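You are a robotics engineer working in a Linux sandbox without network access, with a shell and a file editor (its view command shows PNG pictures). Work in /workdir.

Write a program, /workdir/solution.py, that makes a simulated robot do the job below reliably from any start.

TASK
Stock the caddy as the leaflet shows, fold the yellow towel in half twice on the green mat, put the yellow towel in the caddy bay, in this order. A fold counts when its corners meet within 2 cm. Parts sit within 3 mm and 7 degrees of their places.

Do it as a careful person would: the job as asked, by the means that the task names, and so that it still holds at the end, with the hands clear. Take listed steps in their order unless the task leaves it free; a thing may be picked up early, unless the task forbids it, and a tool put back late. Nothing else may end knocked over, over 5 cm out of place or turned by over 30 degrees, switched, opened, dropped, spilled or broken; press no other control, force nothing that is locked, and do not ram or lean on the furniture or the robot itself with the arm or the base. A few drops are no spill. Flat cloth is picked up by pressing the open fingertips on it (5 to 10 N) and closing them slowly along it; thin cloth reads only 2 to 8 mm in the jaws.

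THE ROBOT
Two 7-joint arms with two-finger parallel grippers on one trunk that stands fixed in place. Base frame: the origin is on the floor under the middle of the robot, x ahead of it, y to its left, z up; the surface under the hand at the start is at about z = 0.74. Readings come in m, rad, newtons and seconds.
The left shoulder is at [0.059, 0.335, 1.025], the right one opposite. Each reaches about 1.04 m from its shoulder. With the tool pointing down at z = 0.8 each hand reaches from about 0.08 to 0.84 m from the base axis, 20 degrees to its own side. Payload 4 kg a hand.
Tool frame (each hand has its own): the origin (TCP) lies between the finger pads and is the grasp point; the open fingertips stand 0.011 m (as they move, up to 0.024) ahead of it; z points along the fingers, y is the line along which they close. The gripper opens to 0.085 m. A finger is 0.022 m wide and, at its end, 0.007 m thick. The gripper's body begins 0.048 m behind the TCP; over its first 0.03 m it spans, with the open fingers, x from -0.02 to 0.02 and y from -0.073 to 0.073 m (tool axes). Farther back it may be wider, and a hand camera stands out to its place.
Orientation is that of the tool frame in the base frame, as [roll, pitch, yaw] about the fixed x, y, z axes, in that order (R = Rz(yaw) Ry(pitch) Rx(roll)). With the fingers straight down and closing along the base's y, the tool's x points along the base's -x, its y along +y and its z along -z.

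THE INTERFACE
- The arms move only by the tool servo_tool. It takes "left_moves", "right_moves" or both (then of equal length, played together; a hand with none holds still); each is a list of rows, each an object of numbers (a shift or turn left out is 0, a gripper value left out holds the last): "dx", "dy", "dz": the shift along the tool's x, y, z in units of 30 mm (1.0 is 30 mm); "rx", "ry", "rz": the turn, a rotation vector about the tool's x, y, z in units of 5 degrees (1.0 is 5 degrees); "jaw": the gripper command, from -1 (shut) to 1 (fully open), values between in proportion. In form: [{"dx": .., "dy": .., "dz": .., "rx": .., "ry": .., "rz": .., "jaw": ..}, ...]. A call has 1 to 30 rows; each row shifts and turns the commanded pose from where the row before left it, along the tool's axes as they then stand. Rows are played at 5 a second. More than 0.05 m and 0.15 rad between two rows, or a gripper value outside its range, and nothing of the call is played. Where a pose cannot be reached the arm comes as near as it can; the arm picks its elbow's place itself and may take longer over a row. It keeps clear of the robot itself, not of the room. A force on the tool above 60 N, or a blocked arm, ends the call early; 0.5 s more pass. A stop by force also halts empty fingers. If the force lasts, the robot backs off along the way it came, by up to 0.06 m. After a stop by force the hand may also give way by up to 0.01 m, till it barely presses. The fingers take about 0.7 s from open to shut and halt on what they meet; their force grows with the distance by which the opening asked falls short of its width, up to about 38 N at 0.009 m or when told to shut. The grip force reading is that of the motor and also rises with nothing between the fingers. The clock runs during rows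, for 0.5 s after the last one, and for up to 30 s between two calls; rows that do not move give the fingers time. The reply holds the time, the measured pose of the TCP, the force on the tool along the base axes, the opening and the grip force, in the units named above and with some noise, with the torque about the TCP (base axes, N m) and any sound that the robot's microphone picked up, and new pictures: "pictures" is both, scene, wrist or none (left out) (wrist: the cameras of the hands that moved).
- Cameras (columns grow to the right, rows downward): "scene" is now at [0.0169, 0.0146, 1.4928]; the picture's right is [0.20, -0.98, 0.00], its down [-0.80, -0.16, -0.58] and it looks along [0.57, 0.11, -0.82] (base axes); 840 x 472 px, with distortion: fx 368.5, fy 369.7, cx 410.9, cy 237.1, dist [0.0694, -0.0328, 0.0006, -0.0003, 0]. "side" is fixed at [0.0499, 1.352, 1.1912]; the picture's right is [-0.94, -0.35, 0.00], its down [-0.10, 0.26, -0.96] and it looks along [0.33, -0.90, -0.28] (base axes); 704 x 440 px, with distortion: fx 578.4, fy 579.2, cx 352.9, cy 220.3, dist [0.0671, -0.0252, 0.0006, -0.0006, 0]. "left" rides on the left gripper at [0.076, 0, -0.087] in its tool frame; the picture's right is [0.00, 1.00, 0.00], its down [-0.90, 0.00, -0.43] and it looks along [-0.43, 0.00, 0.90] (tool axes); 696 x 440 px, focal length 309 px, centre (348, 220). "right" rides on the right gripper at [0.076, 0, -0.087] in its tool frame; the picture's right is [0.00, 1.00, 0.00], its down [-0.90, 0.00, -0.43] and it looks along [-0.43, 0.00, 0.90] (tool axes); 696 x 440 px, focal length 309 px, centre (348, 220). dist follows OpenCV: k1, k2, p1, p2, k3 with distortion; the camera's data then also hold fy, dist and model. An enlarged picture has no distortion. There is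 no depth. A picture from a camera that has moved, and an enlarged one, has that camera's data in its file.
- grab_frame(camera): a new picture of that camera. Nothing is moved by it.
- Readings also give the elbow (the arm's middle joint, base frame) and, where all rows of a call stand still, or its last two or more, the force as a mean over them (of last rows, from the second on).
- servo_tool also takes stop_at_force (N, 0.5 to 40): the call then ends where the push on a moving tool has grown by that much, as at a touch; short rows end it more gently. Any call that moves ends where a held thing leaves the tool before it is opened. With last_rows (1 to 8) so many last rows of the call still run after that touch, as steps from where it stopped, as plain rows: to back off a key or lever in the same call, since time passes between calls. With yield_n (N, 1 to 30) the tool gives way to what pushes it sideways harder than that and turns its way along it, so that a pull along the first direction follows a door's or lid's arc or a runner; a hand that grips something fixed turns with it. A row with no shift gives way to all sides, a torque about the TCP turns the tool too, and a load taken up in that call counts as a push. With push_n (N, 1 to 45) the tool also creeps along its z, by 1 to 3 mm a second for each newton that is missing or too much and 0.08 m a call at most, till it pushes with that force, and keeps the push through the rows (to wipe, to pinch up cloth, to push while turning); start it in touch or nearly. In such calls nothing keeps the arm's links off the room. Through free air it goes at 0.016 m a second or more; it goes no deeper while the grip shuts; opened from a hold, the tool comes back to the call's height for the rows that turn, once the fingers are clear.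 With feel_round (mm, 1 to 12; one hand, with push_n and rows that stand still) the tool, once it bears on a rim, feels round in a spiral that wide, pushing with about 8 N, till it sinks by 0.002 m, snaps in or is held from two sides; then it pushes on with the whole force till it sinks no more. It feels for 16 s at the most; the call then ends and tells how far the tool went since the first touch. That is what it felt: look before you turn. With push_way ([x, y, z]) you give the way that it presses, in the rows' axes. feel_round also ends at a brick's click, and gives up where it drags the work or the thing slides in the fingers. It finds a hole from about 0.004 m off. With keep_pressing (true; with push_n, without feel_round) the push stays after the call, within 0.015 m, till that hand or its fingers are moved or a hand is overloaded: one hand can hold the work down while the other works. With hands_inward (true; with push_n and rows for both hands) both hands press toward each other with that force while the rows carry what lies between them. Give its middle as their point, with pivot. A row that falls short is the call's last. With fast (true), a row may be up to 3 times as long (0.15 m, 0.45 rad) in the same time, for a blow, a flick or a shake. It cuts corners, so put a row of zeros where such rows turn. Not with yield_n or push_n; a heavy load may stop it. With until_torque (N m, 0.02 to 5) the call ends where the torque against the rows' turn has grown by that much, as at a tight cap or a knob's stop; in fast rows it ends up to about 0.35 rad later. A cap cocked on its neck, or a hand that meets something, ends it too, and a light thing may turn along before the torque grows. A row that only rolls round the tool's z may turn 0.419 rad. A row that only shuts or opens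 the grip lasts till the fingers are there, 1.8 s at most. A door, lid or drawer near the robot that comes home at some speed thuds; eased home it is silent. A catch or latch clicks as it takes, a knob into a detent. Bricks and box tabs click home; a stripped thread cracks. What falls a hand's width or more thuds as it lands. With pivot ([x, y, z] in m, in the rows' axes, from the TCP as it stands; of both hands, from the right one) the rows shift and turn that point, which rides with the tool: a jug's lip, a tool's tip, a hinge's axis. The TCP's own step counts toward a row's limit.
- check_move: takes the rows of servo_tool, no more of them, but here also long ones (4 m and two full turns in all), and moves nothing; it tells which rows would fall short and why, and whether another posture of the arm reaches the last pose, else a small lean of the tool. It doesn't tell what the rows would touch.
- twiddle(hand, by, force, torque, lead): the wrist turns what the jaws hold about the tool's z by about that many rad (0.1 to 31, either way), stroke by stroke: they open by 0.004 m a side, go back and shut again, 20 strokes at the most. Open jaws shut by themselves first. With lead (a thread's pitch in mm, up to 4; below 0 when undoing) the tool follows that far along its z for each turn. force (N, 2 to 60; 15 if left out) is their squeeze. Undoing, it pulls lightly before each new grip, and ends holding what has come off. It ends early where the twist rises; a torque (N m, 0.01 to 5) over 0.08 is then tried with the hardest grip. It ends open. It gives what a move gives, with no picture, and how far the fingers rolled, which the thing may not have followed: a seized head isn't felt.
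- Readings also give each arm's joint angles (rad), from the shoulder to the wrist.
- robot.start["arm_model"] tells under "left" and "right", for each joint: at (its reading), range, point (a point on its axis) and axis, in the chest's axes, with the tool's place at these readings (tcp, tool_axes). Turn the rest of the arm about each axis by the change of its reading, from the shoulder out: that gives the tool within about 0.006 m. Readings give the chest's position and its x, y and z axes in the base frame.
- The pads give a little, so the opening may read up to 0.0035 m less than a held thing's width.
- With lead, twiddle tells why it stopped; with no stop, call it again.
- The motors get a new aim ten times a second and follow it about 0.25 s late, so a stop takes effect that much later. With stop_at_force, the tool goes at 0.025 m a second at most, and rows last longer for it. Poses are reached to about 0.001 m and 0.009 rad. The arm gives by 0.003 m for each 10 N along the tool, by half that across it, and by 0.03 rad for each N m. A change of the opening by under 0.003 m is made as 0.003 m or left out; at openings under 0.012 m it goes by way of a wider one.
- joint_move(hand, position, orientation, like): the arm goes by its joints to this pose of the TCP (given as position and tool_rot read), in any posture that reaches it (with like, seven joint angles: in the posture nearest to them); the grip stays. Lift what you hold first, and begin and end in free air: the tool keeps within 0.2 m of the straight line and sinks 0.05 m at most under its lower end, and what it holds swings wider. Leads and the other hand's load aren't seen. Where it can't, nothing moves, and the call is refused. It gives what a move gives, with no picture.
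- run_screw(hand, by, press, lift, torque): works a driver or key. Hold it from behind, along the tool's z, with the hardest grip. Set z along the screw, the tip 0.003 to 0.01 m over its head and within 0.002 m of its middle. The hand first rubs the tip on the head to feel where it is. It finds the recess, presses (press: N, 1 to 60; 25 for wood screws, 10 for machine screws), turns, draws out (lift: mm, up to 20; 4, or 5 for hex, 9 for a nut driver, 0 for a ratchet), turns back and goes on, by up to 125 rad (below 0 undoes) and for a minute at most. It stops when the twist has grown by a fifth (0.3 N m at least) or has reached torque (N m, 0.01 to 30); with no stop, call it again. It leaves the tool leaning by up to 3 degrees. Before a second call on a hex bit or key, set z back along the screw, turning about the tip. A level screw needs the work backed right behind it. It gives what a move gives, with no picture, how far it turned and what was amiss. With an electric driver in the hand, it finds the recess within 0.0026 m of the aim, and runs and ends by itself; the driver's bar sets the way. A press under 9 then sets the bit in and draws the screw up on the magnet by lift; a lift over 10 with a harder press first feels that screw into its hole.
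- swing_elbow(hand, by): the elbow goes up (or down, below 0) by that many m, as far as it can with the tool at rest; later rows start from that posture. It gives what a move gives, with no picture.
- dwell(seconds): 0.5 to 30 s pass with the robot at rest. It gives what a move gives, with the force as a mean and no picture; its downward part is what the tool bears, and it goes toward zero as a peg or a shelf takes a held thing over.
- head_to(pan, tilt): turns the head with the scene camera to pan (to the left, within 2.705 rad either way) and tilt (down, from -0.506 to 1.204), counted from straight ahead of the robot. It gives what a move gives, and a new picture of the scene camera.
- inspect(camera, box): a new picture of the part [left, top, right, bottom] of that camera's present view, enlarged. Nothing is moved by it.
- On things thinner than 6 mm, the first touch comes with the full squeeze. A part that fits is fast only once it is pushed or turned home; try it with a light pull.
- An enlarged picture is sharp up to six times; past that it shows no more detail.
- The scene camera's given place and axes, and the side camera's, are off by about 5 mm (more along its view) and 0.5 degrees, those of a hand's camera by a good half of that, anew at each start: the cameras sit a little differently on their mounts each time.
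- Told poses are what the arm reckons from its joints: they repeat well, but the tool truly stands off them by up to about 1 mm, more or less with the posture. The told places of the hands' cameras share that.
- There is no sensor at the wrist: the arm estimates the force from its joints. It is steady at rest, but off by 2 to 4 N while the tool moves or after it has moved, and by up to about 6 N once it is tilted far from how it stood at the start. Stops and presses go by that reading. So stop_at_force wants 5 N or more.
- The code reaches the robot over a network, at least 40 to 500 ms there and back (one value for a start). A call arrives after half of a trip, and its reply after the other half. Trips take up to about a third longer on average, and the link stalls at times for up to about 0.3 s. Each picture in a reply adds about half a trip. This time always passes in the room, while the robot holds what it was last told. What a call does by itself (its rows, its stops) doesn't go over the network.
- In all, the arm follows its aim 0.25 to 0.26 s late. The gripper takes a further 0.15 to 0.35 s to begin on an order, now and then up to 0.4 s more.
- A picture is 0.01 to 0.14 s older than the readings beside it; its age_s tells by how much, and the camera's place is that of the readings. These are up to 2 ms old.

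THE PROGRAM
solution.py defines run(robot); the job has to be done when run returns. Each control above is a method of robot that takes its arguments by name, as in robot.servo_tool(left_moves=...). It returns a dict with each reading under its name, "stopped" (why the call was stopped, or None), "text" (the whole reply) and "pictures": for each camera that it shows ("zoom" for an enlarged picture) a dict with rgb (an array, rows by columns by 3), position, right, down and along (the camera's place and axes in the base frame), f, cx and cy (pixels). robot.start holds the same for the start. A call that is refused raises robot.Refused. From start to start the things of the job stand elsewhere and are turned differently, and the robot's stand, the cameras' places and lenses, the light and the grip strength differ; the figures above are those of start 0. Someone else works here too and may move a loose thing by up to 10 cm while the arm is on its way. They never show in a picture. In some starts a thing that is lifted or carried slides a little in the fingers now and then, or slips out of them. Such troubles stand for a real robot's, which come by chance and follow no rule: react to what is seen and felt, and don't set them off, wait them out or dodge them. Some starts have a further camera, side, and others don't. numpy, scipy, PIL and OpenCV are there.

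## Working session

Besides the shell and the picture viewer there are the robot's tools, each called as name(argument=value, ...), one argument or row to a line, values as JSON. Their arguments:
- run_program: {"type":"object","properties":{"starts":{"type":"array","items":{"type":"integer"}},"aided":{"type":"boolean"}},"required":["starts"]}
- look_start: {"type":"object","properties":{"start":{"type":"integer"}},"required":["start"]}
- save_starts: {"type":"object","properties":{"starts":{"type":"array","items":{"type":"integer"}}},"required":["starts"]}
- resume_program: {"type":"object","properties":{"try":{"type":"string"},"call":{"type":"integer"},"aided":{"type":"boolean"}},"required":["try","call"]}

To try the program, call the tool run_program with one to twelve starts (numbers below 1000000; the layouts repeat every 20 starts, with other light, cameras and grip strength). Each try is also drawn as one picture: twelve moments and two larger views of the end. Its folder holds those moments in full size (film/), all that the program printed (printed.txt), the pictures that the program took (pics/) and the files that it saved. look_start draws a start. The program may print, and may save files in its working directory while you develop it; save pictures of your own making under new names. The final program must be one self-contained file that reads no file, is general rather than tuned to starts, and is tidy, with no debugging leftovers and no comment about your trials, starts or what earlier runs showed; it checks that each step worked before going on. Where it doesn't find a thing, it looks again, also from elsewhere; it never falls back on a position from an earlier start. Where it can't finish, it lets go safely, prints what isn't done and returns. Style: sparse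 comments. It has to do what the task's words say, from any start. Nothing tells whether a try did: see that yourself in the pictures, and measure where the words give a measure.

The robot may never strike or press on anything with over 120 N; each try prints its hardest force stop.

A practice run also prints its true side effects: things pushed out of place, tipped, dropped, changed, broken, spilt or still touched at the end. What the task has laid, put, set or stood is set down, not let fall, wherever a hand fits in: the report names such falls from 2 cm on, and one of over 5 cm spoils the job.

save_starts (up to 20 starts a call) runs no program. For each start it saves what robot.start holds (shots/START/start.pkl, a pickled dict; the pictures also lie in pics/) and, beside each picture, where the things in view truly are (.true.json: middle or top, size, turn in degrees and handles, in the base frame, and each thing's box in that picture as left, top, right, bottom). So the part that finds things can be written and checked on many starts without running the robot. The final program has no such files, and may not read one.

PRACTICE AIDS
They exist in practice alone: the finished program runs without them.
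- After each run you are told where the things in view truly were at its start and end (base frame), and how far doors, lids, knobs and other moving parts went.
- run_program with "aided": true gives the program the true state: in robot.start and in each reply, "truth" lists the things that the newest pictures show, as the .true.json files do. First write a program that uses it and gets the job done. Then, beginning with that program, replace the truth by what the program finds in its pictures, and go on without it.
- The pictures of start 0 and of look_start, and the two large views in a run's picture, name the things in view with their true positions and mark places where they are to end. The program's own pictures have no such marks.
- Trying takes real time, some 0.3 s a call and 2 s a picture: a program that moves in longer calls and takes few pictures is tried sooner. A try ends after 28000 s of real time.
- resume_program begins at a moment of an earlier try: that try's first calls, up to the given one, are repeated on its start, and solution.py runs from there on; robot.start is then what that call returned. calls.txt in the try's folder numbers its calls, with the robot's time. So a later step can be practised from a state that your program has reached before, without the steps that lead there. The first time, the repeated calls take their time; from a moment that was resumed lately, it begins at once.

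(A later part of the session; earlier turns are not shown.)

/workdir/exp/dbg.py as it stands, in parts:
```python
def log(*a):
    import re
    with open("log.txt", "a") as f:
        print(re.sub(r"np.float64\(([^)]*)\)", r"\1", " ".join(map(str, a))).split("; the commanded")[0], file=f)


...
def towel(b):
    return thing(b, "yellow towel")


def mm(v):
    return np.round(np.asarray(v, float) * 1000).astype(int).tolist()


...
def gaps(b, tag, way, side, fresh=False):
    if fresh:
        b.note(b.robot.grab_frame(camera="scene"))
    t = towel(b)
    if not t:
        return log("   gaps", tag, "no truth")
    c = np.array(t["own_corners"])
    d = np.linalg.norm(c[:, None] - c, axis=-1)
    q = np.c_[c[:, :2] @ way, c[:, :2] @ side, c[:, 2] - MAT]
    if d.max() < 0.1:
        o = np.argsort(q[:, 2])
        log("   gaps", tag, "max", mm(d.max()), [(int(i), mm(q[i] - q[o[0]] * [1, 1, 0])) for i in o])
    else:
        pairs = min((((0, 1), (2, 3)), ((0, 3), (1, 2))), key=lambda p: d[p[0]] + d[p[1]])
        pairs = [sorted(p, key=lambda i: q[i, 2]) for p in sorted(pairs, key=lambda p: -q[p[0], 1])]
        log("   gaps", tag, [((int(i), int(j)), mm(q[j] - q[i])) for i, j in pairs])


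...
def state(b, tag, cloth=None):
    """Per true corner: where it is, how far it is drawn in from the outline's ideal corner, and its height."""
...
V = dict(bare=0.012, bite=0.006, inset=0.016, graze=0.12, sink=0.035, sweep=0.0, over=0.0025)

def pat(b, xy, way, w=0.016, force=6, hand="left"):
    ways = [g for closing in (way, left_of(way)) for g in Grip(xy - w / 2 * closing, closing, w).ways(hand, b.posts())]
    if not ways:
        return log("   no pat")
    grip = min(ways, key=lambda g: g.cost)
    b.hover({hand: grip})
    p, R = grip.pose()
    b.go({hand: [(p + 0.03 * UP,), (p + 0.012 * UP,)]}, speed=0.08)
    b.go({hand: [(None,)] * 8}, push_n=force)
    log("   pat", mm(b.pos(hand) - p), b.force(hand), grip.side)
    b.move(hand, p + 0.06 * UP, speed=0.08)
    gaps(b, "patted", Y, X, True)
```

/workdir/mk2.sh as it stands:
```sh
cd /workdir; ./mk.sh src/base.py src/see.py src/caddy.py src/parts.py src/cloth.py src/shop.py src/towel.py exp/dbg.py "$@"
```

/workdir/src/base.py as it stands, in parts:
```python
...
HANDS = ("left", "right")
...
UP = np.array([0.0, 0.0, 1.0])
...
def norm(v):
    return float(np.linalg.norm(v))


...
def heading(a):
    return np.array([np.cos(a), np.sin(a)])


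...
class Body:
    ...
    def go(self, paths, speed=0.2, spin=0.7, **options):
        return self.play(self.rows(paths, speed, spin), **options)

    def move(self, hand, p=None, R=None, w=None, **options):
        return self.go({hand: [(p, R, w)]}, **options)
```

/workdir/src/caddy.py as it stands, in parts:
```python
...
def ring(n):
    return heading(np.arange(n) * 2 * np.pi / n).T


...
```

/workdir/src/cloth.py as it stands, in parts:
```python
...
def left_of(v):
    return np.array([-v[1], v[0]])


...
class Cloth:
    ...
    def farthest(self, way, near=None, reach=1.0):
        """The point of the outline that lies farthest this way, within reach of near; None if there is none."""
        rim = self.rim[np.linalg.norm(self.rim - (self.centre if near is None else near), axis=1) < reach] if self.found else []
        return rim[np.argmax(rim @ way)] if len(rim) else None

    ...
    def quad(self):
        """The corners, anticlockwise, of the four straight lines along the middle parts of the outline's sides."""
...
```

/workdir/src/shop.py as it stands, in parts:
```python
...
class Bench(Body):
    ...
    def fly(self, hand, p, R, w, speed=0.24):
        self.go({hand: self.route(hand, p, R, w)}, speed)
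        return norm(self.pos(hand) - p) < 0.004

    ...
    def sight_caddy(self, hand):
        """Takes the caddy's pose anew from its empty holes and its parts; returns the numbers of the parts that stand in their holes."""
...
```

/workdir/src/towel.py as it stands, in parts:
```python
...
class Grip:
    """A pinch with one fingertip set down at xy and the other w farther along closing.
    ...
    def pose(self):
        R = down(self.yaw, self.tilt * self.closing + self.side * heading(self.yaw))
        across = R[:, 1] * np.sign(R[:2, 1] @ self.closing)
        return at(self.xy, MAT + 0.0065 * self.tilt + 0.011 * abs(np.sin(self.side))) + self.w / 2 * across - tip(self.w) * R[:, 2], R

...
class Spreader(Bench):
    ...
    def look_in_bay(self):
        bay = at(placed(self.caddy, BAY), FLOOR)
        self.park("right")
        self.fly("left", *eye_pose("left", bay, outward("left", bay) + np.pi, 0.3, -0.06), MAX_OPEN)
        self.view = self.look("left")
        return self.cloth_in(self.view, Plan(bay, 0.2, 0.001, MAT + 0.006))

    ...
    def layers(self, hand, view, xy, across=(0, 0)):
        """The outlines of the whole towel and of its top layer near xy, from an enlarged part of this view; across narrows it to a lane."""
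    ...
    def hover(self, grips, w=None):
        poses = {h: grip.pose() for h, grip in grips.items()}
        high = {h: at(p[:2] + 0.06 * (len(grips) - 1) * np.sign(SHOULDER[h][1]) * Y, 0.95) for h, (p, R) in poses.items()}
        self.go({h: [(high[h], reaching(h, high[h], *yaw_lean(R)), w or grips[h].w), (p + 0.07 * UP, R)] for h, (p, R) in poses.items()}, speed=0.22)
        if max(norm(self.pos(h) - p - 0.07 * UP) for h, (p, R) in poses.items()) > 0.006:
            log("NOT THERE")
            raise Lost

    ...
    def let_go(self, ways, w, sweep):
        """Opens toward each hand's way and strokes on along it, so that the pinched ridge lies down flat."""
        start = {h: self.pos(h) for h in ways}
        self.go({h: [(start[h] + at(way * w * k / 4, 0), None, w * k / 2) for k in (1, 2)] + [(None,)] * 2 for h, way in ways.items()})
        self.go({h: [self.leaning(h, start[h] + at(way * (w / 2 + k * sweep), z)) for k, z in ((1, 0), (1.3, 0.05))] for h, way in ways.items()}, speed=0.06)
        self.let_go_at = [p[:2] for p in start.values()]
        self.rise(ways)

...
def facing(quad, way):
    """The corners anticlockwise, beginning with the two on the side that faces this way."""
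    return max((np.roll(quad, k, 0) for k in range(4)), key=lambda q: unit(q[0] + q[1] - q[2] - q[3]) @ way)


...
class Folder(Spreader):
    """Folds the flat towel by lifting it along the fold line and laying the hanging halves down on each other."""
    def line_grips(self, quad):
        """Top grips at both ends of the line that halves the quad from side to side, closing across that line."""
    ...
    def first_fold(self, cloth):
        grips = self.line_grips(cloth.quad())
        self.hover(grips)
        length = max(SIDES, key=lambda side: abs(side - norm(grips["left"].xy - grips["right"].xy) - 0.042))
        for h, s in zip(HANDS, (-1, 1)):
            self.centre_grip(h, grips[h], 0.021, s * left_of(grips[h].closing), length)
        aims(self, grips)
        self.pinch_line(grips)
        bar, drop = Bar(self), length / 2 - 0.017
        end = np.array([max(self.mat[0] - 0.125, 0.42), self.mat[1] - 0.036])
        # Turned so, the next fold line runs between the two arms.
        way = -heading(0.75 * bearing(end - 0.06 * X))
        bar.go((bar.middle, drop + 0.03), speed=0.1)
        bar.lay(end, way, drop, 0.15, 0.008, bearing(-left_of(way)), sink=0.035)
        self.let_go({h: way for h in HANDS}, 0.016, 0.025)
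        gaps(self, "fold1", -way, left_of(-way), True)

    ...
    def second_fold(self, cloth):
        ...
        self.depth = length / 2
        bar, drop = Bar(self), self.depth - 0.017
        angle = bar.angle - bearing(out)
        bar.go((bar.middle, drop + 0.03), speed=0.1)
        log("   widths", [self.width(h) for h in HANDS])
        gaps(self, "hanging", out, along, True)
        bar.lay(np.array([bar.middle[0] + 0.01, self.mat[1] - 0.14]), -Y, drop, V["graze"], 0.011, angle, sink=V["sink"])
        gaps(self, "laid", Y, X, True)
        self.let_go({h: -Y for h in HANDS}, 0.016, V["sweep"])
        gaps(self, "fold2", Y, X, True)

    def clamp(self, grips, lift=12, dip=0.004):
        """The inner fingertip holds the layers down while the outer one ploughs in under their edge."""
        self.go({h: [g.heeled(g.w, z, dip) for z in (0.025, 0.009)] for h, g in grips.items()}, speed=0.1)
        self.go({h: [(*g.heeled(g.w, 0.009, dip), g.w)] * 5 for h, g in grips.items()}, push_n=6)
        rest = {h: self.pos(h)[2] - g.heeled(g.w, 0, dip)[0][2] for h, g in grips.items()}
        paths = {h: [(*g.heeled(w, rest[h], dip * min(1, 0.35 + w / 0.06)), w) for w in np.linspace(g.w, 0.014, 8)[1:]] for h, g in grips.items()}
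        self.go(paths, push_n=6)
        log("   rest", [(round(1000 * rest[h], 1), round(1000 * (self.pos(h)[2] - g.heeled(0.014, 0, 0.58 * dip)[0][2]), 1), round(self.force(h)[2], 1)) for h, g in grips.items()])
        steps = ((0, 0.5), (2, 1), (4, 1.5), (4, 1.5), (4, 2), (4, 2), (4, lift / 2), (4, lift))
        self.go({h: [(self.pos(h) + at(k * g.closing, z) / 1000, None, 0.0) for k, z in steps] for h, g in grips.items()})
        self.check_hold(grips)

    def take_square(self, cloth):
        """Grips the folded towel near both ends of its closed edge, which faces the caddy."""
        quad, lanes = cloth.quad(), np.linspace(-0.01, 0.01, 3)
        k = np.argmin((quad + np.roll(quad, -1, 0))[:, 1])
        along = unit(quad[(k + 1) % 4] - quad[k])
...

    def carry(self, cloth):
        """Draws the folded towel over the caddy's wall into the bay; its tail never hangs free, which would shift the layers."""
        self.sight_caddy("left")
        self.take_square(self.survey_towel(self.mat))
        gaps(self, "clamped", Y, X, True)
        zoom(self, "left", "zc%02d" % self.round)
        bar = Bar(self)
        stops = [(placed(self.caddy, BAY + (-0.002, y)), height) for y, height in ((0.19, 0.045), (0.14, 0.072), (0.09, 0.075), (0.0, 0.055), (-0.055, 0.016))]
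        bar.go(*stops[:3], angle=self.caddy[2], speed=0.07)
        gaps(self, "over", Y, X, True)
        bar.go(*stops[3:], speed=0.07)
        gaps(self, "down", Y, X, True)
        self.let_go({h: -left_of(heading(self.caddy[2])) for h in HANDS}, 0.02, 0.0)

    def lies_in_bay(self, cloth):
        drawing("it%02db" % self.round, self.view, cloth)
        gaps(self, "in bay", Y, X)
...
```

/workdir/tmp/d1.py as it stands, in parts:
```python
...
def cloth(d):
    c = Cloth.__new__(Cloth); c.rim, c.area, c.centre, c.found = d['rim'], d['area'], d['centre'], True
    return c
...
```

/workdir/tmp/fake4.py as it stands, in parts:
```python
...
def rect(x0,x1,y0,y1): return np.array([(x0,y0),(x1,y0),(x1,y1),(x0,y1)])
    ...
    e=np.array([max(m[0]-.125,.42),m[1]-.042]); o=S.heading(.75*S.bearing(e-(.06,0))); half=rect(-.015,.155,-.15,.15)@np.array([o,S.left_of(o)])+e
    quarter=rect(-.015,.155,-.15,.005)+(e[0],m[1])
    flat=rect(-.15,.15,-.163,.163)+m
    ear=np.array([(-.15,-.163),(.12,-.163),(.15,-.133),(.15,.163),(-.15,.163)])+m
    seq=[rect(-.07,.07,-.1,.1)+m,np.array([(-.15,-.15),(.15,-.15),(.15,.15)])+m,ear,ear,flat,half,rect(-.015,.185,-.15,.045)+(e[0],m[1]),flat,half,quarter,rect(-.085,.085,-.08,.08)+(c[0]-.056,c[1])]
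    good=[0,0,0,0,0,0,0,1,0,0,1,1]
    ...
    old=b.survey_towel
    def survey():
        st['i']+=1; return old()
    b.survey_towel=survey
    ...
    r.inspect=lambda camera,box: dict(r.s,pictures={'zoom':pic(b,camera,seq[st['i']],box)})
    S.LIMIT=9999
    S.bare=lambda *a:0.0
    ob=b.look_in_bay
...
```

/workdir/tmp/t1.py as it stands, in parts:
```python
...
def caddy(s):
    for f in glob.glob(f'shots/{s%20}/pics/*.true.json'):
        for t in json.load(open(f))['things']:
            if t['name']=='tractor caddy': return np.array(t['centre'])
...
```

```bash
cd /workdir && cut -c1-230 runs/094_start7/log.txt; ls runs/094_start7
```

```text
=== 1 203.9 folds 1 area 0.53 box [173, 306] short [6, 0, 0, 8] stray 6 0.51 [[474, 502, 748], [621, 244, 744], [621, 246, 743], [469, 502, 748]]
   gaps now [((2, 1), [-2, 0, 1]), ((0, 3), [0, -5, 0])]
   scatter 2 top [0, 0] tips 2 tip [-9, -2]
   scatter 6 top [0, -2] tips 6 tip [-6, -4]
halved True
   strip [(3.68, -0.05), (-4.18, 0.45), (3.68, -0.2)]
   aims {'left': [(152, 11), (-145, 16), (-144, 15), (154, 16)], 'right': [(-118, -148), (-113, 148), (-114, 147), (-113, -151)]} [(3.68, -0.05), (-4.18, 0.45)]
   edge [-1, 1]
   edge [-4, 6, 12] [-6, 2, 3] [ 1.7 -0.5  5.3] 0.0373
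   edge [-5, 13, 18] [-9, 0, 4] [ 0.3 -0.8  7.2] 0.0315
   gaps drawn [((0, 3), [-3, 5, 1]), ((2, 1), [-4, 7, 2])]
   down [2.1] [7.1] [-0.05]
   width 0.0021
   gaps back [((0, 3), [-2, 5, 0]), ((2, 1), [-5, 8, 2])]
   centre right moved [2, -1] edge 290
   down [4.0] [8.2] [-0.2]
   pinched line [0.0032]
   gaps both [((0, 3), [-2, 3, 0]), ((2, 1), [-9, 8, 3])]
   widths [0.0021, 0.0028]
   gaps hanging max 40 [(2, [0, 0, 32]), (0, [-7, 31, 35]), (3, [1, 3, 36]), (1, [-22, -6, 39])]
   gaps laid max 26 [(1, [0, 0, 1]), (2, [9, 15, 1]), (0, [21, 12, 7]), (3, [12, 21, 10])]
   gaps fold2 max 27 [(1, [0, 0, 1]), (2, [6, 17, 2]), (0, [15, 16, 9]), (3, [9, 24, 10])]
=== 2 261.3 folds 2 area 0.28 box [161, 170] short [6, 8, 9, 4] stray 6 0.26 [[566, 335, 751], [550, 320, 743], [567, 326, 744], [574, 329, 752]]
   gaps now max 27 [(1, [0, 0, 1]), (2, [6, 17, 2]), (0, [15, 16, 9]), (3, [9, 24, 10])]
   square [161, 170] flare 7 excess 1 near 1
   scatter 11 top [0, -5] tips 11 tip [-7, -2]
quartered True
   pat [1, 0, 4] [-1.8  0.6  6.2] 0.0
   gaps patted max 27 [(1, [0, 0, 1]), (2, [6, 17, 1]), (0, [15, 16, 6]), (3, [10, 24, 7])]
   pat [1, 0, 3] [-1.5  1.5  6.8] 0.0
   gaps patted max 27 [(1, [0, 0, 1]), (2, [6, 17, 1]), (0, [15, 17, 6]), (3, [10, 24, 7])]
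   pat [1, 0, 3] [-5.1  1.8 14.8] 0.0
   gaps patted max 27 [(1, [0, 0, 1]), (2, [6, 17, 1]), (0, [15, 17, 6]), (3, [11, 24, 7])]
   square [160, 168] flare 5 excess 1 near 2
   scatter 11 top [1, -5] tips 11 tip [-6, -2]
quartered True
   caddy [3, -1, 4] {}
   take [(3.17, 0.0), (0.03, 0.3)]
   toe moved [4, -1]
   toe moved [6, -2]
   rest [(5.5, 3.6, 4.3), (4.9, 2.7, 4.2)]
   pinched [0.0071, 0.0064]
   gaps clamped max 27 [(1, [0, 0, 1]), (2, [9, 16, 1]), (0, [16, 18, 6]), (3, [13, 23, 6])]
   gaps over max 19 [(1, [0, 0, 2]), (2, [9, -2, 3]), (0, [17, -6, 7]), (3, [14, -1, 8])]
   gaps down max 17 [(1, [0, 0, 4]), (2, [11, -4, 5]), (3, [12, -2, 12]), (0, [14, -4, 13])]
mat area 0.01189125
   gaps in bay max 17 [(1, [0, 0, 4]), (2, [11, -4, 6]), (3, [12, -2, 13]), (0, [13, -4, 14])]
   square [152, 166] flare 1 excess -5 near -12
   scatter 4 top [0, -3] tips 4 tip [-1, -4]
in bay True
   down [5.6] [6.6] [0.0]
   pinched [0.0037]
=== 5 376.2 folds 0 area 0.41 box [166, 256] short [2, 5, 2, 19] stray 14 0.39 [[657, 570, 741], [540, 338, 754], [519, 353, 748], [635, 483, 743]]
calls.txt
film
film.png
it01.jpg
it02.jpg
it04b.jpg
it05.jpg
log.txt
ly01_01.jpg
ly01_02.jpg
ly01_03.jpg
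ly01_04.jpg
ly01_05.jpg
ly02_06.jpg
ly03_07.jpg
ly04_08.jpg
pics
printed.txt
solution.py
zc03.jpg
zh01_1.jpg
zh01_1r.jpg
zh01_3.jpg
zh01_c.jpg
```

```bash
cd /workdir && python3 - <<'EOF'
import re
p='src/towel.py'; s=open(p).read()
s=s.replace('''        self.let_go({h: -Y for h in HANDS}, 0.016, V["sweep"])
        gaps(self, "fold2", Y, X, True)
''','''        self.let_go({h: -Y for h in HANDS}, 0.016, V["sweep"])
        gaps(self, "fold2", Y, X, True)

    def pat(self, cloth):
        """Presses down the loose corners of the folded towel."""
        spot = cloth.farthest(X + Y)
        if spot is None:
            return
        spot, posts = spot - 0.014 * (X + Y), self.posts()
        ways = [way for closing in ring(8)[:4] for way in Grip(spot - 0.008 * closing, closing, 0.016).ways("left", posts) if abs(way.side) < 0.35]
        log("   pat", len(ways))
        if ways:
            p, R = min(ways, key=lambda way: way.cost).pose()
            if self.fly("left", p + 0.05 * UP, R, 0.016):
                self.move("left", p + 0.014 * UP, speed=0.08)
                self.go({"left": [(None,)] * 8}, push_n=8)
                self.move("left", p + 0.06 * UP, speed=0.08)
        gaps(self, "patted", Y, X, True)
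''')
s=s.replace('''    def carry(self, cloth):
        """Draws the folded towel over the caddy's wall into the bay; its tail never hangs free, which would shift the layers."""
        self.sight_caddy("left")
''','''    def carry(self, cloth):
        """Draws the folded towel over the caddy's wall into the bay; its tail never hangs free, which would shift the layers."""
        self.pat(cloth)
        self.sight_caddy("left")
''')
s=s.replace('''        self.let_go({h: -left_of(heading(self.caddy[2])) for h in HANDS}, 0.02, 0.0)
''','''        self.let_go({h: -left_of(heading(self.caddy[2])) for h in HANDS}, 0.02, 0.0)
        gaps(self, "released", Y, X, True)
        self.pat(self.look_in_bay())
''')
s=s.replace('''        grips = self.line_grips(cloth.quad())
        self.hover(grips)
''','''        grips = self.line_grips(cloth.quad())
        layer_order(self, cloth)
        self.hover(grips)
''')
open(p,'w').write(s)
p='exp/dbg.py'; s=open(p).read()
s=s[:s.index('\n\ndef pat(b,')]
s=s.replace('''        o = np.argsort(q[:, 2])
        log("   gaps", tag, "max", mm(d.max()), [(int(i), mm(q[i] - q[o[0]] * [1, 1, 0])) for i in o])''','''        o = getattr(b, "order", None) or np.argsort(q[:, 2])
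        log("   gaps", tag, "max", mm(d.max()), "xy", mm(np.linalg.norm(q[:, None, :2] - q[:, :2], axis=-1).max()), [mm(q[i] - q[o[1]] * [1, 1, 0]) for i in o])''')
s+='''

def layer_order(b, cloth):
    t = towel(b)
    if t:
        c = np.array(t["own_corners"])[:, :2]
        a_, b_, c_, d_ = facing(cloth.quad(), Y)
        b.order = [int(np.argmin(np.linalg.norm(c - q, axis=1))) for q in (d_, c_, b_, a_)]
        log("   order", b.order)
'''
open(p,'w').write(s)
EOF
cat > exp/y2.py <<'EOF'


LIMIT = 760
_in_bay = Folder.lies_in_bay


def lies_in_bay(self, cloth):
    ok = _in_bay(self, cloth)
    log("VERDICT", ok, self.state["clock"])
    return ok and self.state["clock"] > 620


Folder.lies_in_bay = lies_in_bay
EOF
cat > mk5.sh <<'EOF'
cd /workdir; ./mk.sh src/base.py src/see.py src/caddy.py src/parts.py src/cloth.py src/shop.py src/towel.py src/job.py exp/dbg.py "$@"
EOF
chmod +x mk5.sh; ./mk5.sh exp/y2.py; python3 -m pyflakes solution.py 2>&1 | head
python3 - <<'EOF'
s=open('/workdir/tmp/fake4.py').read()
s=s.replace('''    def survey():
        st['i']+=1; return old()''','''    def survey(m):
        st['i']+=1; print('  survey',st['i'],b.folds); return old(m)''')
s=s.replace("flat,half,quarter,rect(-.085,.085,-.08,.08)+(c[0]-.056,c[1])]","flat,half,quarter,quarter,inbay,inbay,inbay,inbay]").replace("    seq=[","    inbay=rect(-.083,.083,-.078,.078)+(c[0]-.056,c[1])\n    seq=[").replace("quarter=rect(-.015,.155,-.15,.005)","quarter=rect(-.015,.152,-.15,.005)")
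s=s.replace("    S.LIMIT=9999\n","    S.LIMIT=9999; b.sight_caddy=lambda h: list(range(8)); S.Folder.lies_in_bay=getattr(S,'_in_bay',S.Folder.lies_in_bay)\n")
open('/workdir/tmp/fake4.py','w').write(s)
EOF
rm -f tmp/f/log.txt; python3 tmp/fake4.py 0 5 2>&1 | tail -50
```

```text
python3.13: No module named pyflakes
0 [0.6   0.335]
  survey 0 0
  survey 1 0
  survey 2 0
  survey 3 0
  survey 4 0
  survey 5 1
  survey 6 2
  survey 7 0
  survey 8 1
  survey 9 2
  survey 10 2
  survey 12 2
  done 13 13s
5 [0.5   0.135]
  survey 0 0
  survey 1 0
  survey 2 0
  survey 3 0
  survey 4 0
  survey 5 1
  survey 6 2
  survey 7 0
  survey 8 1
  survey 9 2
  survey 10 2
  survey 12 2
  done 13 13s
```

run_program(
  starts=[34,35,36,37,38,39,40,41,42,43,44,45],
  aided=true,
)

```text
start 34: the program ran to its end; ended at 554 s after 195 calls; force stops 0; side effects: none; picture: runs/095_start34/film.png
truly, at the start (base frame, m): mix oil bottle middle [0.516, -0.42, 0.789], turned -90.0 degrees; mix oil bottle middle [0.563, -0.358, 0.789], turned -39.0 degrees; fuel stabilizer bottle middle [0.729, -0.431, 0.796], turned 42.0 degrees; grease jar middle [0.54, -0.493, 0.769], turned -131.0 degrees; plug socket middle [0.394, -0.504, 0.771], turned -34.0 degrees; long spark plug middle [0.41, -0.332, 0.787], turned 0.0 degrees; long spark plug middle [0.41, -0.38, 0.787], turned 0.0 degrees; tire gauge middle [0.41, -0.428, 0.808], turned 0.0 degrees; yellow towel middle [0.628, 0.17, 0.759], its own corners [[0.628, 0.18, 0.743], [0.549, 0.112, 0.745], [0.573, 0.077, 0.758], [0.75, 0.207, 0.743]], 30% lying open; green mat top [0.55, 0.185, 0.742], turned -90.0 degrees; caddy bay top [0.469, -0.16, 0.744], turned -90.0 degrees; tractor caddy middle [0.525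, -0.16, 0.757], turned -90.0 degrees
truly, at the end (base frame, m): mix oil bottle middle [0.653, -0.078, 0.793], turned -80.0 degrees; mix oil bottle middle [0.653, -0.137, 0.793], turned 16.0 degrees; fuel stabilizer bottle middle [0.766, -0.491, 0.761], turned 30.0 degrees; grease jar middle [0.54, -0.493, 0.769], turned -131.0 degrees; plug socket middle [0.394, -0.504, 0.771], turned -34.0 degrees; long spark plug middle [0.41, -0.332, 0.787], turned 0.0 degrees; long spark plug middle [0.41, -0.38, 0.787], turned 0.0 degrees; tire gauge middle [0.41, -0.428, 0.808], turned 0.0 degrees; yellow towel middle [0.628, 0.17, 0.759], its own corners [[0.628, 0.18, 0.743], [0.549, 0.112, 0.745], [0.573, 0.077, 0.758], [0.75, 0.207, 0.743]], 30% lying open; green mat top [0.55, 0.185, 0.742], turned -90.0 degrees; caddy bay top [0.469, -0.16, 0.744], turned -90.0 degrees; starter pawl box middle [0.45, 0.55, 0.75], turned 7.0 degrees
Not done: stocking the caddy, folding the towel and putting it in the bay, the last check (the stabilizer bottle could not be stocked).

start 35: the program ran to its end; ended at 784 s after 355 calls; force stops 0; side effects: none; picture: runs/095_start35/film.png
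truly, at the start (base frame, m): mix oil bottle middle [0.437, -0.303, 0.789], turned -65.0 degrees; mix oil bottle middle [0.398, -0.446, 0.789], turned 15.0 degrees; fuel stabilizer bottle middle [0.622, -0.295, 0.796], turned -179.0 degrees; grease jar middle [0.574, -0.386, 0.769], turned -133.0 degrees; plug socket middle [0.538, -0.326, 0.771], turned -40.0 degrees; long spark plug middle [0.36, -0.282, 0.787], turned 0.0 degrees; long spark plug middle [0.36, -0.33, 0.787], turned 0.0 degrees; tire gauge middle [0.36, -0.378, 0.808], turned 0.0 degrees; yellow towel middle [0.501, 0.191, 0.763], its own corners [[0.481, 0.198, 0.743], [0.456, 0.106, 0.756], [0.457, 0.099, 0.753], [0.59, 0.236, 0.743]], 25% lying open; green mat top [0.5, 0.235, 0.742], turned -90.0 degrees; caddy bay top [0.419, -0.11, 0.744], turned -90.0 degrees; tractor caddy middle [0.475, -0.11, 0.757], turned -90.0 degrees; leaflet middle [0.837, -0.177, 0.873], turned -91.0 degrees
truly, at the end (base frame, m): mix oil bottle middle [0.602, -0.086, 0.793], turned -14.0 degrees; mix oil bottle middle [0.602, -0.028, 0.793], turned 65.0 degrees; fuel stabilizer bottle middle [0.601, -0.148, 0.8], turned -129.0 degrees; grease jar middle [0.54, -0.031, 0.773], turned -123.0 degrees; plug socket middle [0.541, -0.09, 0.775], turned -80.0 degrees; long spark plug middle [0.541, -0.191, 0.787], turned 30.0 degrees; long spark plug middle [0.541, -0.143, 0.787], turned -30.0 degrees; tire gauge middle [0.602, -0.2, 0.807], turned 20.0 degrees; yellow towel middle [0.487, 0.239, 0.745], its own corners [[0.338, 0.083, 0.75], [0.627, 0.086, 0.743], [0.625, 0.403, 0.752], [0.341, 0.393, 0.751]], 93% lying open; green mat top [0.5, 0.235, 0.742], turned -90.0 degrees; caddy bay top [0.419, -0.11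, 0.744], turned -90.0 degrees; tractor caddy middle [0.475, -0.11, 0.757], turned -90.0 degrees; leaflet middle [0.837, -0.177, 0.873], turned -91.0 degrees; starter pawl box middle [0.4, 0.6, 0.75], turned 7.0 degrees
Done: the caddy is stocked and the folded towel lies in its bay.

start 36: the program ran to its end; ended at 773 s after 398 calls; force stops 0; side effects: none; picture: runs/095_start36/film.png
truly, at the start (base frame, m): mix oil bottle middle [0.692, -0.267, 0.789], turned -39.0 degrees; mix oil bottle middle [0.678, -0.354, 0.789], turned -73.0 degrees; fuel stabilizer bottle middle [0.403, -0.347, 0.796], turned -140.0 degrees; grease jar middle [0.58, -0.255, 0.769], turned -15.0 degrees; plug socket middle [0.472, -0.401, 0.771], turned -56.0 degrees; long spark plug middle [0.46, -0.232, 0.787], turned 0.0 degrees; long spark plug middle [0.46, -0.28, 0.787], turned 0.0 degrees; tire gauge middle [0.46, -0.328, 0.808], turned 0.0 degrees; yellow towel middle [0.651, 0.288, 0.763], its own corners [[0.626, 0.309, 0.743], [0.627, 0.199, 0.781], [0.591, 0.251, 0.784], [0.719, 0.333, 0.743]], 23% lying open; green mat top [0.6, 0.285, 0.742], turned -90.0 degrees; caddy bay top [0.519, -0.06, 0.744], turned -90.0 degrees; tractor caddy middle [0.575, -0.06, 0.757], turned -90.0 degrees
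truly, at the end (base frame, m): mix oil bottle middle [0.701, -0.038, 0.793], turned 12.0 degrees; mix oil bottle middle [0.703, 0.022, 0.793], turned -56.0 degrees; fuel stabilizer bottle middle [0.702, -0.099, 0.8], turned -80.0 degrees; grease jar middle [0.64, 0.018, 0.773], turned -15.0 degrees; plug socket middle [0.64, -0.039, 0.775], turned -86.0 degrees; long spark plug middle [0.64, -0.142, 0.787], turned 30.0 degrees; long spark plug middle [0.641, -0.092, 0.787], turned -30.0 degrees; tire gauge middle [0.701, -0.15, 0.807], turned 20.0 degrees; yellow towel middle [0.614, 0.27, 0.744], its own corners [[0.776, 0.419, 0.746], [0.768, 0.134, 0.757], [0.456, 0.114, 0.746], [0.467, 0.392, 0.761]], 95% lying open; green mat top [0.6, 0.285, 0.742], turned -90.0 degrees; caddy bay top [0.519, -0.06, 0.744], turned -90.0 degrees; tractor caddy middle [0.575, -0.06, 0.757], turned -90.0 degrees; leaflet middle [0.95, -0.069, 0.873], turned -89.0 degrees; starter pawl box middle [0.5, 0.65, 0.75], turned 7.0 degrees
Done: the caddy is stocked and the folded towel lies in its bay.

start 37: the program ran to its end; ended at 768 s after 372 calls; force stops 0; side effects: none; picture: runs/095_start37/film.png
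truly, at the start (base frame, m): mix oil bottle middle [0.796, -0.355, 0.789], turned 62.0 degrees; mix oil bottle middle [0.624, -0.3, 0.789], turned -85.0 degrees; fuel stabilizer bottle middle [0.627, -0.383, 0.796], turned -83.0 degrees; grease jar middle [0.548, -0.376, 0.769], turned -31.0 degrees; plug socket middle [0.709, -0.287, 0.771], turned -30.0 degrees; long spark plug middle [0.46, -0.232, 0.787], turned 0.0 degrees; long spark plug middle [0.46, -0.28, 0.787], turned 0.0 degrees; tire gauge middle [0.46, -0.328, 0.808], turned 0.0 degrees; yellow towel middle [0.627, 0.262, 0.764], its own corners [[0.601, 0.278, 0.743], [0.593, 0.169, 0.782], [0.59, 0.17, 0.774], [0.693, 0.319, 0.743]], 23% lying open; green mat top [0.6, 0.285, 0.742], turned -90.0 degrees; caddy bay top [0.519, -0.06, 0.744], turned -90.0 degrees; tractor caddy middle [0.575, -0.06, 0.757], turned -90.0 degrees
truly, at the end (base frame, m): mix oil bottle middle [0.702, -0.038, 0.793], turned 112.0 degrees; mix oil bottle middle [0.703, 0.022, 0.793], turned -106.0 degrees; fuel stabilizer bottle middle [0.702, -0.099, 0.8], turned -23.0 degrees; grease jar middle [0.64, 0.018, 0.773], turned -21.0 degrees; plug socket middle [0.64, -0.039, 0.775], turned -70.0 degrees; long spark plug middle [0.641, -0.143, 0.787], turned 30.0 degrees; long spark plug middle [0.641, -0.091, 0.787], turned -23.0 degrees; tire gauge middle [0.703, -0.151, 0.807], turned 30.0 degrees; yellow towel middle [0.64, 0.275, 0.746], its own corners [[0.785, 0.395, 0.747], [0.509, 0.436, 0.743], [0.501, 0.11, 0.745], [0.759, 0.123, 0.759]], 85% lying open; green mat top [0.6, 0.285, 0.742], turned -90.0 degrees; caddy bay top [0.518, -0.06, 0.744], turned -90.0 degrees; tractor caddy middle [0.575, -0.06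, 0.757], turned -90.0 degrees; leaflet middle [0.93, -0.051, 0.873], turned -98.0 degrees; starter pawl box middle [0.5, 0.65, 0.75], turned 7.0 degrees
Done: the caddy is stocked and the folded towel lies in its bay.

start 38: the program ran to its end; ended at 789 s after 401 calls; force stops 0; side effects: none; picture: runs/095_start38/film.png
truly, at the start (base frame, m): mix oil bottle middle [0.551, -0.389, 0.789], turned 14.0 degrees; mix oil bottle middle [0.513, -0.462, 0.789], turned -15.0 degrees; fuel stabilizer bottle middle [0.386, -0.495, 0.796], turned 116.0 degrees; grease jar middle [0.3, -0.393, 0.769], turned 119.0 degrees; plug socket middle [0.656, -0.347, 0.771], turned 71.0 degrees; long spark plug middle [0.36, -0.332, 0.787], turned 0.0 degrees; long spark plug middle [0.36, -0.38, 0.787], turned 0.0 degrees; tire gauge middle [0.36, -0.428, 0.808], turned 0.0 degrees; yellow towel middle [0.543, 0.113, 0.766], its own corners [[0.521, 0.128, 0.743], [0.553, 0.016, 0.781], [0.515, 0.026, 0.76], [0.607, 0.154, 0.743]], 20% lying open; green mat top [0.5, 0.185, 0.742], turned -90.0 degrees; caddy bay top [0.419, -0.16, 0.744], turned -90.0 degrees; tractor caddy middle [0.475, -0.16, 0.757], turned -90.0 degrees; leaflet middle [0.821, -0.29, 0.873], turned -83.0 degrees
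truly, at the end (base frame, m): mix oil bottle middle [0.6, -0.136, 0.793], turned 73.0 degrees; mix oil bottle middle [0.601, -0.076, 0.793], turned -6.0 degrees; fuel stabilizer bottle middle [0.601, -0.196, 0.8], turned -165.0 degrees; grease jar middle [0.539, -0.081, 0.773], turned 139.0 degrees; plug socket middle [0.539, -0.138, 0.775], turned 34.0 degrees; long spark plug middle [0.54, -0.241, 0.787], turned 27.0 degrees; long spark plug middle [0.538, -0.19, 0.787], turned -18.0 degrees; tire gauge middle [0.6, -0.25, 0.807], turned -20.0 degrees; yellow towel middle [0.479, 0.171, 0.744], its own corners [[0.312, 0.313, 0.743], [0.338, 0.035, 0.743], [0.641, 0.027, 0.755], [0.635, 0.32, 0.747]], 98% lying open; green mat top [0.5, 0.185, 0.742], turned -90.0 degrees; caddy bay top [0.417, -0.158, 0.744], turned -90.0 degrees; tractor caddy middle [0.473, -0.159, 0.757], turned -90.0 degrees; leaflet middle [0.821, -0.29, 0.873], turned -83.0 degrees; starter pawl box middle [0.4, 0.55, 0.75], turned 7.0 degrees
Done: the caddy is stocked and the folded towel lies in its bay.

start 39: the program ran to its end; ended at 670 s after 181 calls; force stops 0; side effects: none; picture: runs/095_start39/film.png
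truly, at the start (base frame, m): mix oil bottle middle [0.562, -0.293, 0.789], turned -77.0 degrees; mix oil bottle middle [0.596, -0.437, 0.789], turned -107.0 degrees; fuel stabilizer bottle middle [0.429, -0.42, 0.796], turned 113.0 degrees; grease jar middle [0.656, -0.277, 0.769], turned 176.0 degrees; plug socket middle [0.292, -0.369, 0.771], turned -80.0 degrees; long spark plug middle [0.36, -0.282, 0.787], turned 0.0 degrees; long spark plug middle [0.36, -0.33, 0.787], turned 0.0 degrees; tire gauge middle [0.36, -0.378, 0.808], turned 0.0 degrees; yellow towel middle [0.52, 0.264, 0.761], its own corners [[0.507, 0.279, 0.743], [0.44, 0.207, 0.752], [0.463, 0.191, 0.782], [0.631, 0.292, 0.743]], 26% lying open; green mat top [0.5, 0.235, 0.742], turned -90.0 degrees; caddy bay top [0.419, -0.11, 0.744], turned -90.0 degrees; tractor caddy middle [0.475, -0.11, 0.757], turned -90.0 degrees; leaflet middle [0.808, -0.223, 0.873], turned -92.0 degrees
truly, at the end (base frame, m): mix oil bottle middle [0.602, -0.027, 0.793], turned -57.0 degrees; mix oil bottle middle [0.647, -0.367, 0.758], turned 104.0 degrees; fuel stabilizer bottle middle [0.429, -0.42, 0.796], turned 113.0 degrees; grease jar middle [0.656, -0.277, 0.769], turned 176.0 degrees; plug socket middle [0.292, -0.369, 0.771], turned -80.0 degrees; long spark plug middle [0.36, -0.282, 0.787], turned 0.0 degrees; long spark plug middle [0.36, -0.33, 0.787], turned 0.0 degrees; tire gauge middle [0.36, -0.378, 0.808], turned 0.0 degrees; yellow towel middle [0.52, 0.264, 0.761], its own corners [[0.507, 0.279, 0.743], [0.44, 0.207, 0.752], [0.463, 0.191, 0.782], [0.631, 0.292, 0.743]], 26% lying open; green mat top [0.5, 0.235, 0.742], turned -90.0 degrees; caddy bay top [0.419, -0.11, 0.744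], turned -90.0 degrees; starter pawl box middle [0.4, 0.6, 0.75], turned 7.0 degrees
Not done: stocking the caddy, folding the towel and putting it in the bay, the last check (the oil bottle could not be stocked).

start 40: the program ran to its end; ended at 794 s after 379 calls; force stops 0; side effects: none; picture: runs/095_start40/film.png
truly, at the start (base frame, m): mix oil bottle middle [0.643, -0.26, 0.789], turned -168.0 degrees; mix oil bottle middle [0.756, -0.239, 0.789], turned 22.0 degrees; fuel stabilizer bottle middle [0.402, -0.228, 0.796], turned 96.0 degrees; grease jar middle [0.553, -0.246, 0.769], turned -61.0 degrees; plug socket middle [0.409, -0.164, 0.771], turned -177.0 degrees; long spark plug middle [0.46, -0.182, 0.787], turned 0.0 degrees; long spark plug middle [0.46, -0.23, 0.787], turned 0.0 degrees; tire gauge middle [0.46, -0.278, 0.808], turned 0.0 degrees; yellow towel middle [0.635, 0.331, 0.764], its own corners [[0.618, 0.34, 0.743], [0.615, 0.234, 0.75], [0.602, 0.24, 0.759], [0.692, 0.391, 0.743]], 24% lying open; green mat top [0.6, 0.335, 0.742], turned -90.0 degrees; caddy bay top [0.519, -0.01, 0.744], turned -90.0 degrees; tractor caddy middle [0.575, -0.01, 0.757], turned -90.0 degrees
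truly, at the end (base frame, m): mix oil bottle middle [0.702, 0.073, 0.793], turned -148.0 degrees; mix oil bottle middle [0.701, 0.014, 0.793], turned 72.0 degrees; fuel stabilizer bottle middle [0.701, -0.048, 0.8], turned 112.0 degrees; grease jar middle [0.64, 0.069, 0.773], turned -54.0 degrees; plug socket middle [0.641, 0.011, 0.775], turned 131.0 degrees; long spark plug middle [0.64, -0.092, 0.787], turned 30.0 degrees; long spark plug middle [0.641, -0.041, 0.787], turned -30.0 degrees; tire gauge middle [0.702, -0.099, 0.807], turned 20.0 degrees; yellow towel middle [0.643, 0.324, 0.744], its own corners [[0.778, 0.49, 0.752], [0.489, 0.475, 0.744], [0.513, 0.148, 0.747], [0.799, 0.181, 0.754]], 97% lying open; green mat top [0.6, 0.335, 0.742], turned -90.0 degrees; caddy bay top [0.518, -0.01, 0.744], turned -90.0 degrees; tractor caddy middle [0.575, -0.01, 0.757], turned -90.0 degrees; leaflet middle [0.94, -0.101, 0.873], turned -86.0 degrees; starter pawl box middle [0.5, 0.7, 0.75], turned 7.0 degrees
Done: the caddy is stocked and the folded towel lies in its bay.

start 41: the program ran to its end; ended at 775 s after 363 calls; force stops 0; side effects: none; picture: runs/095_start41/film.png
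truly, at the start (base frame, m): mix oil bottle middle [0.46, -0.372, 0.789], turned 104.0 degrees; mix oil bottle middle [0.66, -0.434, 0.789], turned -148.0 degrees; fuel stabilizer bottle middle [0.813, -0.374, 0.796], turned 88.0 degrees; grease jar middle [0.526, -0.448, 0.769], turned 173.0 degrees; plug socket middle [0.464, -0.263, 0.771], turned 51.0 degrees; long spark plug middle [0.51, -0.282, 0.787], turned 0.0 degrees; long spark plug middle [0.51, -0.33, 0.787], turned 0.0 degrees; tire gauge middle [0.51, -0.378, 0.808], turned 0.0 degrees; yellow towel middle [0.638, 0.207, 0.764], its own corners [[0.62, 0.221, 0.743], [0.601, 0.114, 0.764], [0.568, 0.138, 0.773], [0.711, 0.263, 0.743]], 24% lying open; green mat top [0.65, 0.235, 0.742], turned -90.0 degrees; caddy bay top [0.569, -0.11, 0.744], turned -90.0 degrees; tractor caddy middle [0.625, -0.11, 0.757], turned -90.0 degrees
truly, at the end (base frame, m): mix oil bottle middle [0.752, -0.086, 0.793], turned 154.0 degrees; mix oil bottle middle [0.752, -0.029, 0.793], turned -116.0 degrees; fuel stabilizer bottle middle [0.751, -0.149, 0.8], turned 137.0 degrees; grease jar middle [0.69, -0.033, 0.773], turned -168.0 degrees; plug socket middle [0.691, -0.09, 0.775], turned -3.0 degrees; long spark plug middle [0.692, -0.192, 0.787], turned 27.0 degrees; long spark plug middle [0.691, -0.142, 0.787], turned -30.0 degrees; tire gauge middle [0.751, -0.2, 0.807], turned 20.0 degrees; yellow towel middle [0.702, 0.216, 0.746], its own corners [[0.817, 0.402, 0.754], [0.564, 0.315, 0.754], [0.624, 0.056, 0.743], [0.728, 0.144, 0.743]], 72% lying open; green mat top [0.65, 0.235, 0.742], turned -90.0 degrees; caddy bay top [0.569, -0.11, 0.744], turned -90.0 degrees; tractor caddy middle [0.625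, -0.11, 0.757], turned -90.0 degrees; leaflet middle [0.983, -0.154, 0.873], turned -97.0 degrees; starter pawl box middle [0.55, 0.6, 0.75], turned 7.0 degrees
Done: the caddy is stocked and the folded towel lies in its bay.

start 42: the program ran to its end; ended at 803 s after 364 calls; force stops 0; side effects: none; picture: runs/095_start42/film.png
truly, at the start (base frame, m): mix oil bottle middle [0.653, -0.395, 0.789], turned 4.0 degrees; mix oil bottle middle [0.807, -0.191, 0.789], turned 58.0 degrees; fuel stabilizer bottle middle [0.624, -0.325, 0.796], turned 168.0 degrees; grease jar middle [0.693, -0.293, 0.769], turned 135.0 degrees; plug socket middle [0.507, -0.323, 0.771], turned -20.0 degrees; long spark plug middle [0.46, -0.282, 0.787], turned 0.0 degrees; long spark plug middle [0.46, -0.33, 0.787], turned 0.0 degrees; tire gauge middle [0.46, -0.378, 0.808], turned 0.0 degrees; yellow towel middle [0.576, 0.245, 0.768], its own corners [[0.554, 0.264, 0.743], [0.529, 0.163, 0.757], [0.51, 0.177, 0.762], [0.645, 0.297, 0.743]], 19% lying open; caddy bay top [0.519, -0.11, 0.744], turned -90.0 degrees; tractor caddy middle [0.575, -0.11, 0.757], turned -90.0 degrees
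truly, at the end (base frame, m): mix oil bottle middle [0.701, -0.028, 0.793], turned 65.0 degrees; mix oil bottle middle [0.703, -0.086, 0.793], turned 108.0 degrees; fuel stabilizer bottle middle [0.703, -0.147, 0.8], turned -131.0 degrees; grease jar middle [0.64, -0.032, 0.773], turned 135.0 degrees; plug socket middle [0.641, -0.089, 0.775], turned -60.0 degrees; long spark plug middle [0.641, -0.192, 0.787], turned 30.0 degrees; long spark plug middle [0.64, -0.141, 0.787], turned -29.0 degrees; tire gauge middle [0.702, -0.199, 0.807], turned 20.0 degrees; yellow towel middle [0.631, 0.218, 0.744], its own corners [[0.487, 0.054, 0.743], [0.775, 0.068, 0.746], [0.778, 0.378, 0.752], [0.486, 0.382, 0.743]], 99% lying open; green mat top [0.6, 0.235, 0.742], turned -90.0 degrees; caddy bay top [0.519, -0.11, 0.744], turned -90.0 degrees; tractor caddy middle [0.575, -0.11, 0.757], turned -90.0 degrees; leaflet middle [0.95, -0.163, 0.873], turned -88.0 degrees; starter pawl box middle [0.5, 0.6, 0.75], turned 7.0 degrees
Done: the caddy is stocked and the folded towel lies in its bay.

start 43: the program ran to its end; ended at 836 s after 380 calls; force stops 0; side effects: none; picture: runs/095_start43/film.png
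truly, at the start (base frame, m): mix oil bottle middle [0.481, -0.371, 0.789], turned 1.0 degrees; mix oil bottle middle [0.593, -0.341, 0.789], turned -35.0 degrees; fuel stabilizer bottle middle [0.368, -0.379, 0.796], turned -148.0 degrees; grease jar middle [0.669, -0.241, 0.769], turned -125.0 degrees; plug socket middle [0.524, -0.264, 0.771], turned 54.0 degrees; long spark plug middle [0.36, -0.232, 0.787], turned 0.0 degrees; long spark plug middle [0.36, -0.28, 0.787], turned 0.0 degrees; tire gauge middle [0.36, -0.328, 0.808], turned 0.0 degrees; yellow towel middle [0.514, 0.246, 0.762], its own corners [[0.49, 0.266, 0.743], [0.498, 0.161, 0.782], [0.457, 0.155, 0.785], [0.597, 0.281, 0.743]], 25% lying open; green mat top [0.5, 0.285, 0.742], turned -90.0 degrees; caddy bay top [0.419, -0.06, 0.744], turned -90.0 degrees; tractor caddy middle [0.475, -0.06, 0.757], turned -90.0 degrees
truly, at the end (base frame, m): mix oil bottle middle [0.603, -0.037, 0.793], turned 62.0 degrees; mix oil bottle middle [0.602, 0.022, 0.793], turned -5.0 degrees; fuel stabilizer bottle middle [0.601, -0.098, 0.8], turned -158.0 degrees; grease jar middle [0.54, 0.018, 0.773], turned -146.0 degrees; plug socket middle [0.541, -0.04, 0.775], turned 3.0 degrees; long spark plug middle [0.541, -0.142, 0.787], turned 30.0 degrees; long spark plug middle [0.54, -0.093, 0.787], turned -30.0 degrees; tire gauge middle [0.602, -0.15, 0.807], turned 20.0 degrees; yellow towel middle [0.562, 0.405, 0.759], its own corners [[0.601, 0.473, 0.749], [0.624, 0.49, 0.743], [0.618, 0.504, 0.777], [0.532, 0.299, 0.745]], 26% lying open; green mat top [0.5, 0.285, 0.742], turned -90.0 degrees; caddy bay top [0.419, -0.06, 0.744], turned -90.0 degrees; tractor caddy middle [0.475, -0.06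, 0.757], turned -90.0 degrees; leaflet middle [0.847, -0.141, 0.873], turned -88.0 degrees; starter pawl box middle [0.4, 0.65, 0.75], turned 7.0 degrees
Done: the caddy is stocked and the folded towel lies in its bay.

start 44: the program ran to its end; ended at 799 s after 392 calls; force stops 0; side effects: none; picture: runs/095_start44/film.png
truly, at the start (base frame, m): mix oil bottle middle [0.617, -0.389, 0.789], turned 90.0 degrees; mix oil bottle middle [0.659, -0.239, 0.789], turned -87.0 degrees; fuel stabilizer bottle middle [0.513, -0.258, 0.796], turned -172.0 degrees; grease jar middle [0.514, -0.32, 0.769], turned -75.0 degrees; plug socket middle [0.605, -0.235, 0.771], turned 162.0 degrees; long spark plug middle [0.41, -0.232, 0.787], turned 0.0 degrees; long spark plug middle [0.41, -0.28, 0.787], turned 0.0 degrees; tire gauge middle [0.41, -0.328, 0.808], turned 0.0 degrees; yellow towel middle [0.576, 0.343, 0.768], its own corners [[0.553, 0.36, 0.743], [0.539, 0.259, 0.747], [0.533, 0.268, 0.769], [0.636, 0.412, 0.743]], 20% lying open; green mat top [0.55, 0.285, 0.742], turned -90.0 degrees; caddy bay top [0.469, -0.06, 0.744], turned -90.0 degrees; tractor caddy middle [0.525, -0.06, 0.757], turned -90.0 degrees; leaflet middle [0.866, -0.182, 0.873], turned -94.0 degrees
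truly, at the end (base frame, m): mix oil bottle middle [0.653, 0.021, 0.793], turned 120.0 degrees; mix oil bottle middle [0.653, -0.038, 0.793], turned -37.0 degrees; fuel stabilizer bottle middle [0.654, -0.098, 0.8], turned -162.0 degrees; grease jar middle [0.591, 0.017, 0.773], turned -64.0 degrees; plug socket middle [0.593, -0.04, 0.775], turned 112.0 degrees; long spark plug middle [0.594, -0.143, 0.787], turned 27.0 degrees; long spark plug middle [0.592, -0.093, 0.787], turned -30.0 degrees; tire gauge middle [0.654, -0.151, 0.807], turned 30.0 degrees; yellow towel middle [0.636, 0.298, 0.747], its own corners [[0.446, 0.219, 0.743], [0.581, 0.442, 0.763], [0.676, 0.409, 0.743], [0.71, 0.147, 0.763]], 71% lying open; green mat top [0.55, 0.285, 0.742], turned -90.0 degrees; caddy bay top [0.47, -0.062, 0.744], turned -90.0 degrees; tractor caddy middle [0.526, -0.061, 0.757], turned -90.0 degrees; leaflet middle [0.866, -0.182, 0.873], turned -94.0 degrees; starter pawl box middle [0.45, 0.65, 0.75], turned 7.0 degrees
Done: the caddy is stocked and the folded towel lies in its bay.

start 45: the program ran to its end; ended at 824 s after 418 calls; force stops 0; side effects: none; picture: runs/095_start45/film.png
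truly, at the start (base frame, m): mix oil bottle middle [0.64, -0.379, 0.789], turned -80.0 degrees; mix oil bottle middle [0.653, -0.511, 0.789], turned 44.0 degrees; fuel stabilizer bottle middle [0.559, -0.399, 0.796], turned 6.0 degrees; grease jar middle [0.352, -0.54, 0.769], turned -150.0 degrees; plug socket middle [0.421, -0.457, 0.771], turned 124.0 degrees; long spark plug middle [0.36, -0.382, 0.787], turned 0.0 degrees; long spark plug middle [0.36, -0.43, 0.787], turned 0.0 degrees; tire gauge middle [0.36, -0.478, 0.808], turned 0.0 degrees; yellow towel middle [0.468, 0.172, 0.764], its own corners [[0.45, 0.198, 0.743], [0.419, 0.077, 0.778], [0.403, 0.109, 0.769], [0.565, 0.206, 0.743]], 26% lying open; green mat top [0.5, 0.135, 0.742], turned -90.0 degrees; caddy bay top [0.419, -0.21, 0.744], turned -90.0 degrees; tractor caddy middle [0.475, -0.21, 0.757], turned -90.0 degrees
truly, at the end (base frame, m): mix oil bottle middle [0.602, -0.187, 0.793], turned -20.0 degrees; mix oil bottle middle [0.601, -0.128, 0.793], turned 74.0 degrees; fuel stabilizer bottle middle [0.601, -0.248, 0.8], turned 76.0 degrees; grease jar middle [0.541, -0.132, 0.773], turned -110.0 degrees; plug socket middle [0.541, -0.189, 0.775], turned 104.0 degrees; long spark plug middle [0.54, -0.292, 0.787], turned 30.0 degrees; long spark plug middle [0.541, -0.242, 0.787], turned 30.0 degrees; tire gauge middle [0.602, -0.299, 0.807], turned -31.0 degrees; yellow towel middle [0.464, 0.138, 0.744], its own corners [[0.597, 0.302, 0.747], [0.391, 0.297, 0.746], [0.393, -0.023, 0.752], [0.602, -0.022, 0.743]], 85% lying open; green mat top [0.5, 0.135, 0.742], turned -90.0 degrees; caddy bay top [0.419, -0.21, 0.744], turned -90.0 degrees; tractor caddy middle [0.475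, -0.21, 0.757], turned -90.0 degrees; leaflet middle [0.844, -0.212, 0.873], turned -91.0 degrees; starter pawl box middle [0.4, 0.5, 0.75], turned 7.0 degrees
Done: the caddy is stocked and the folded towel lies in its bay.
```

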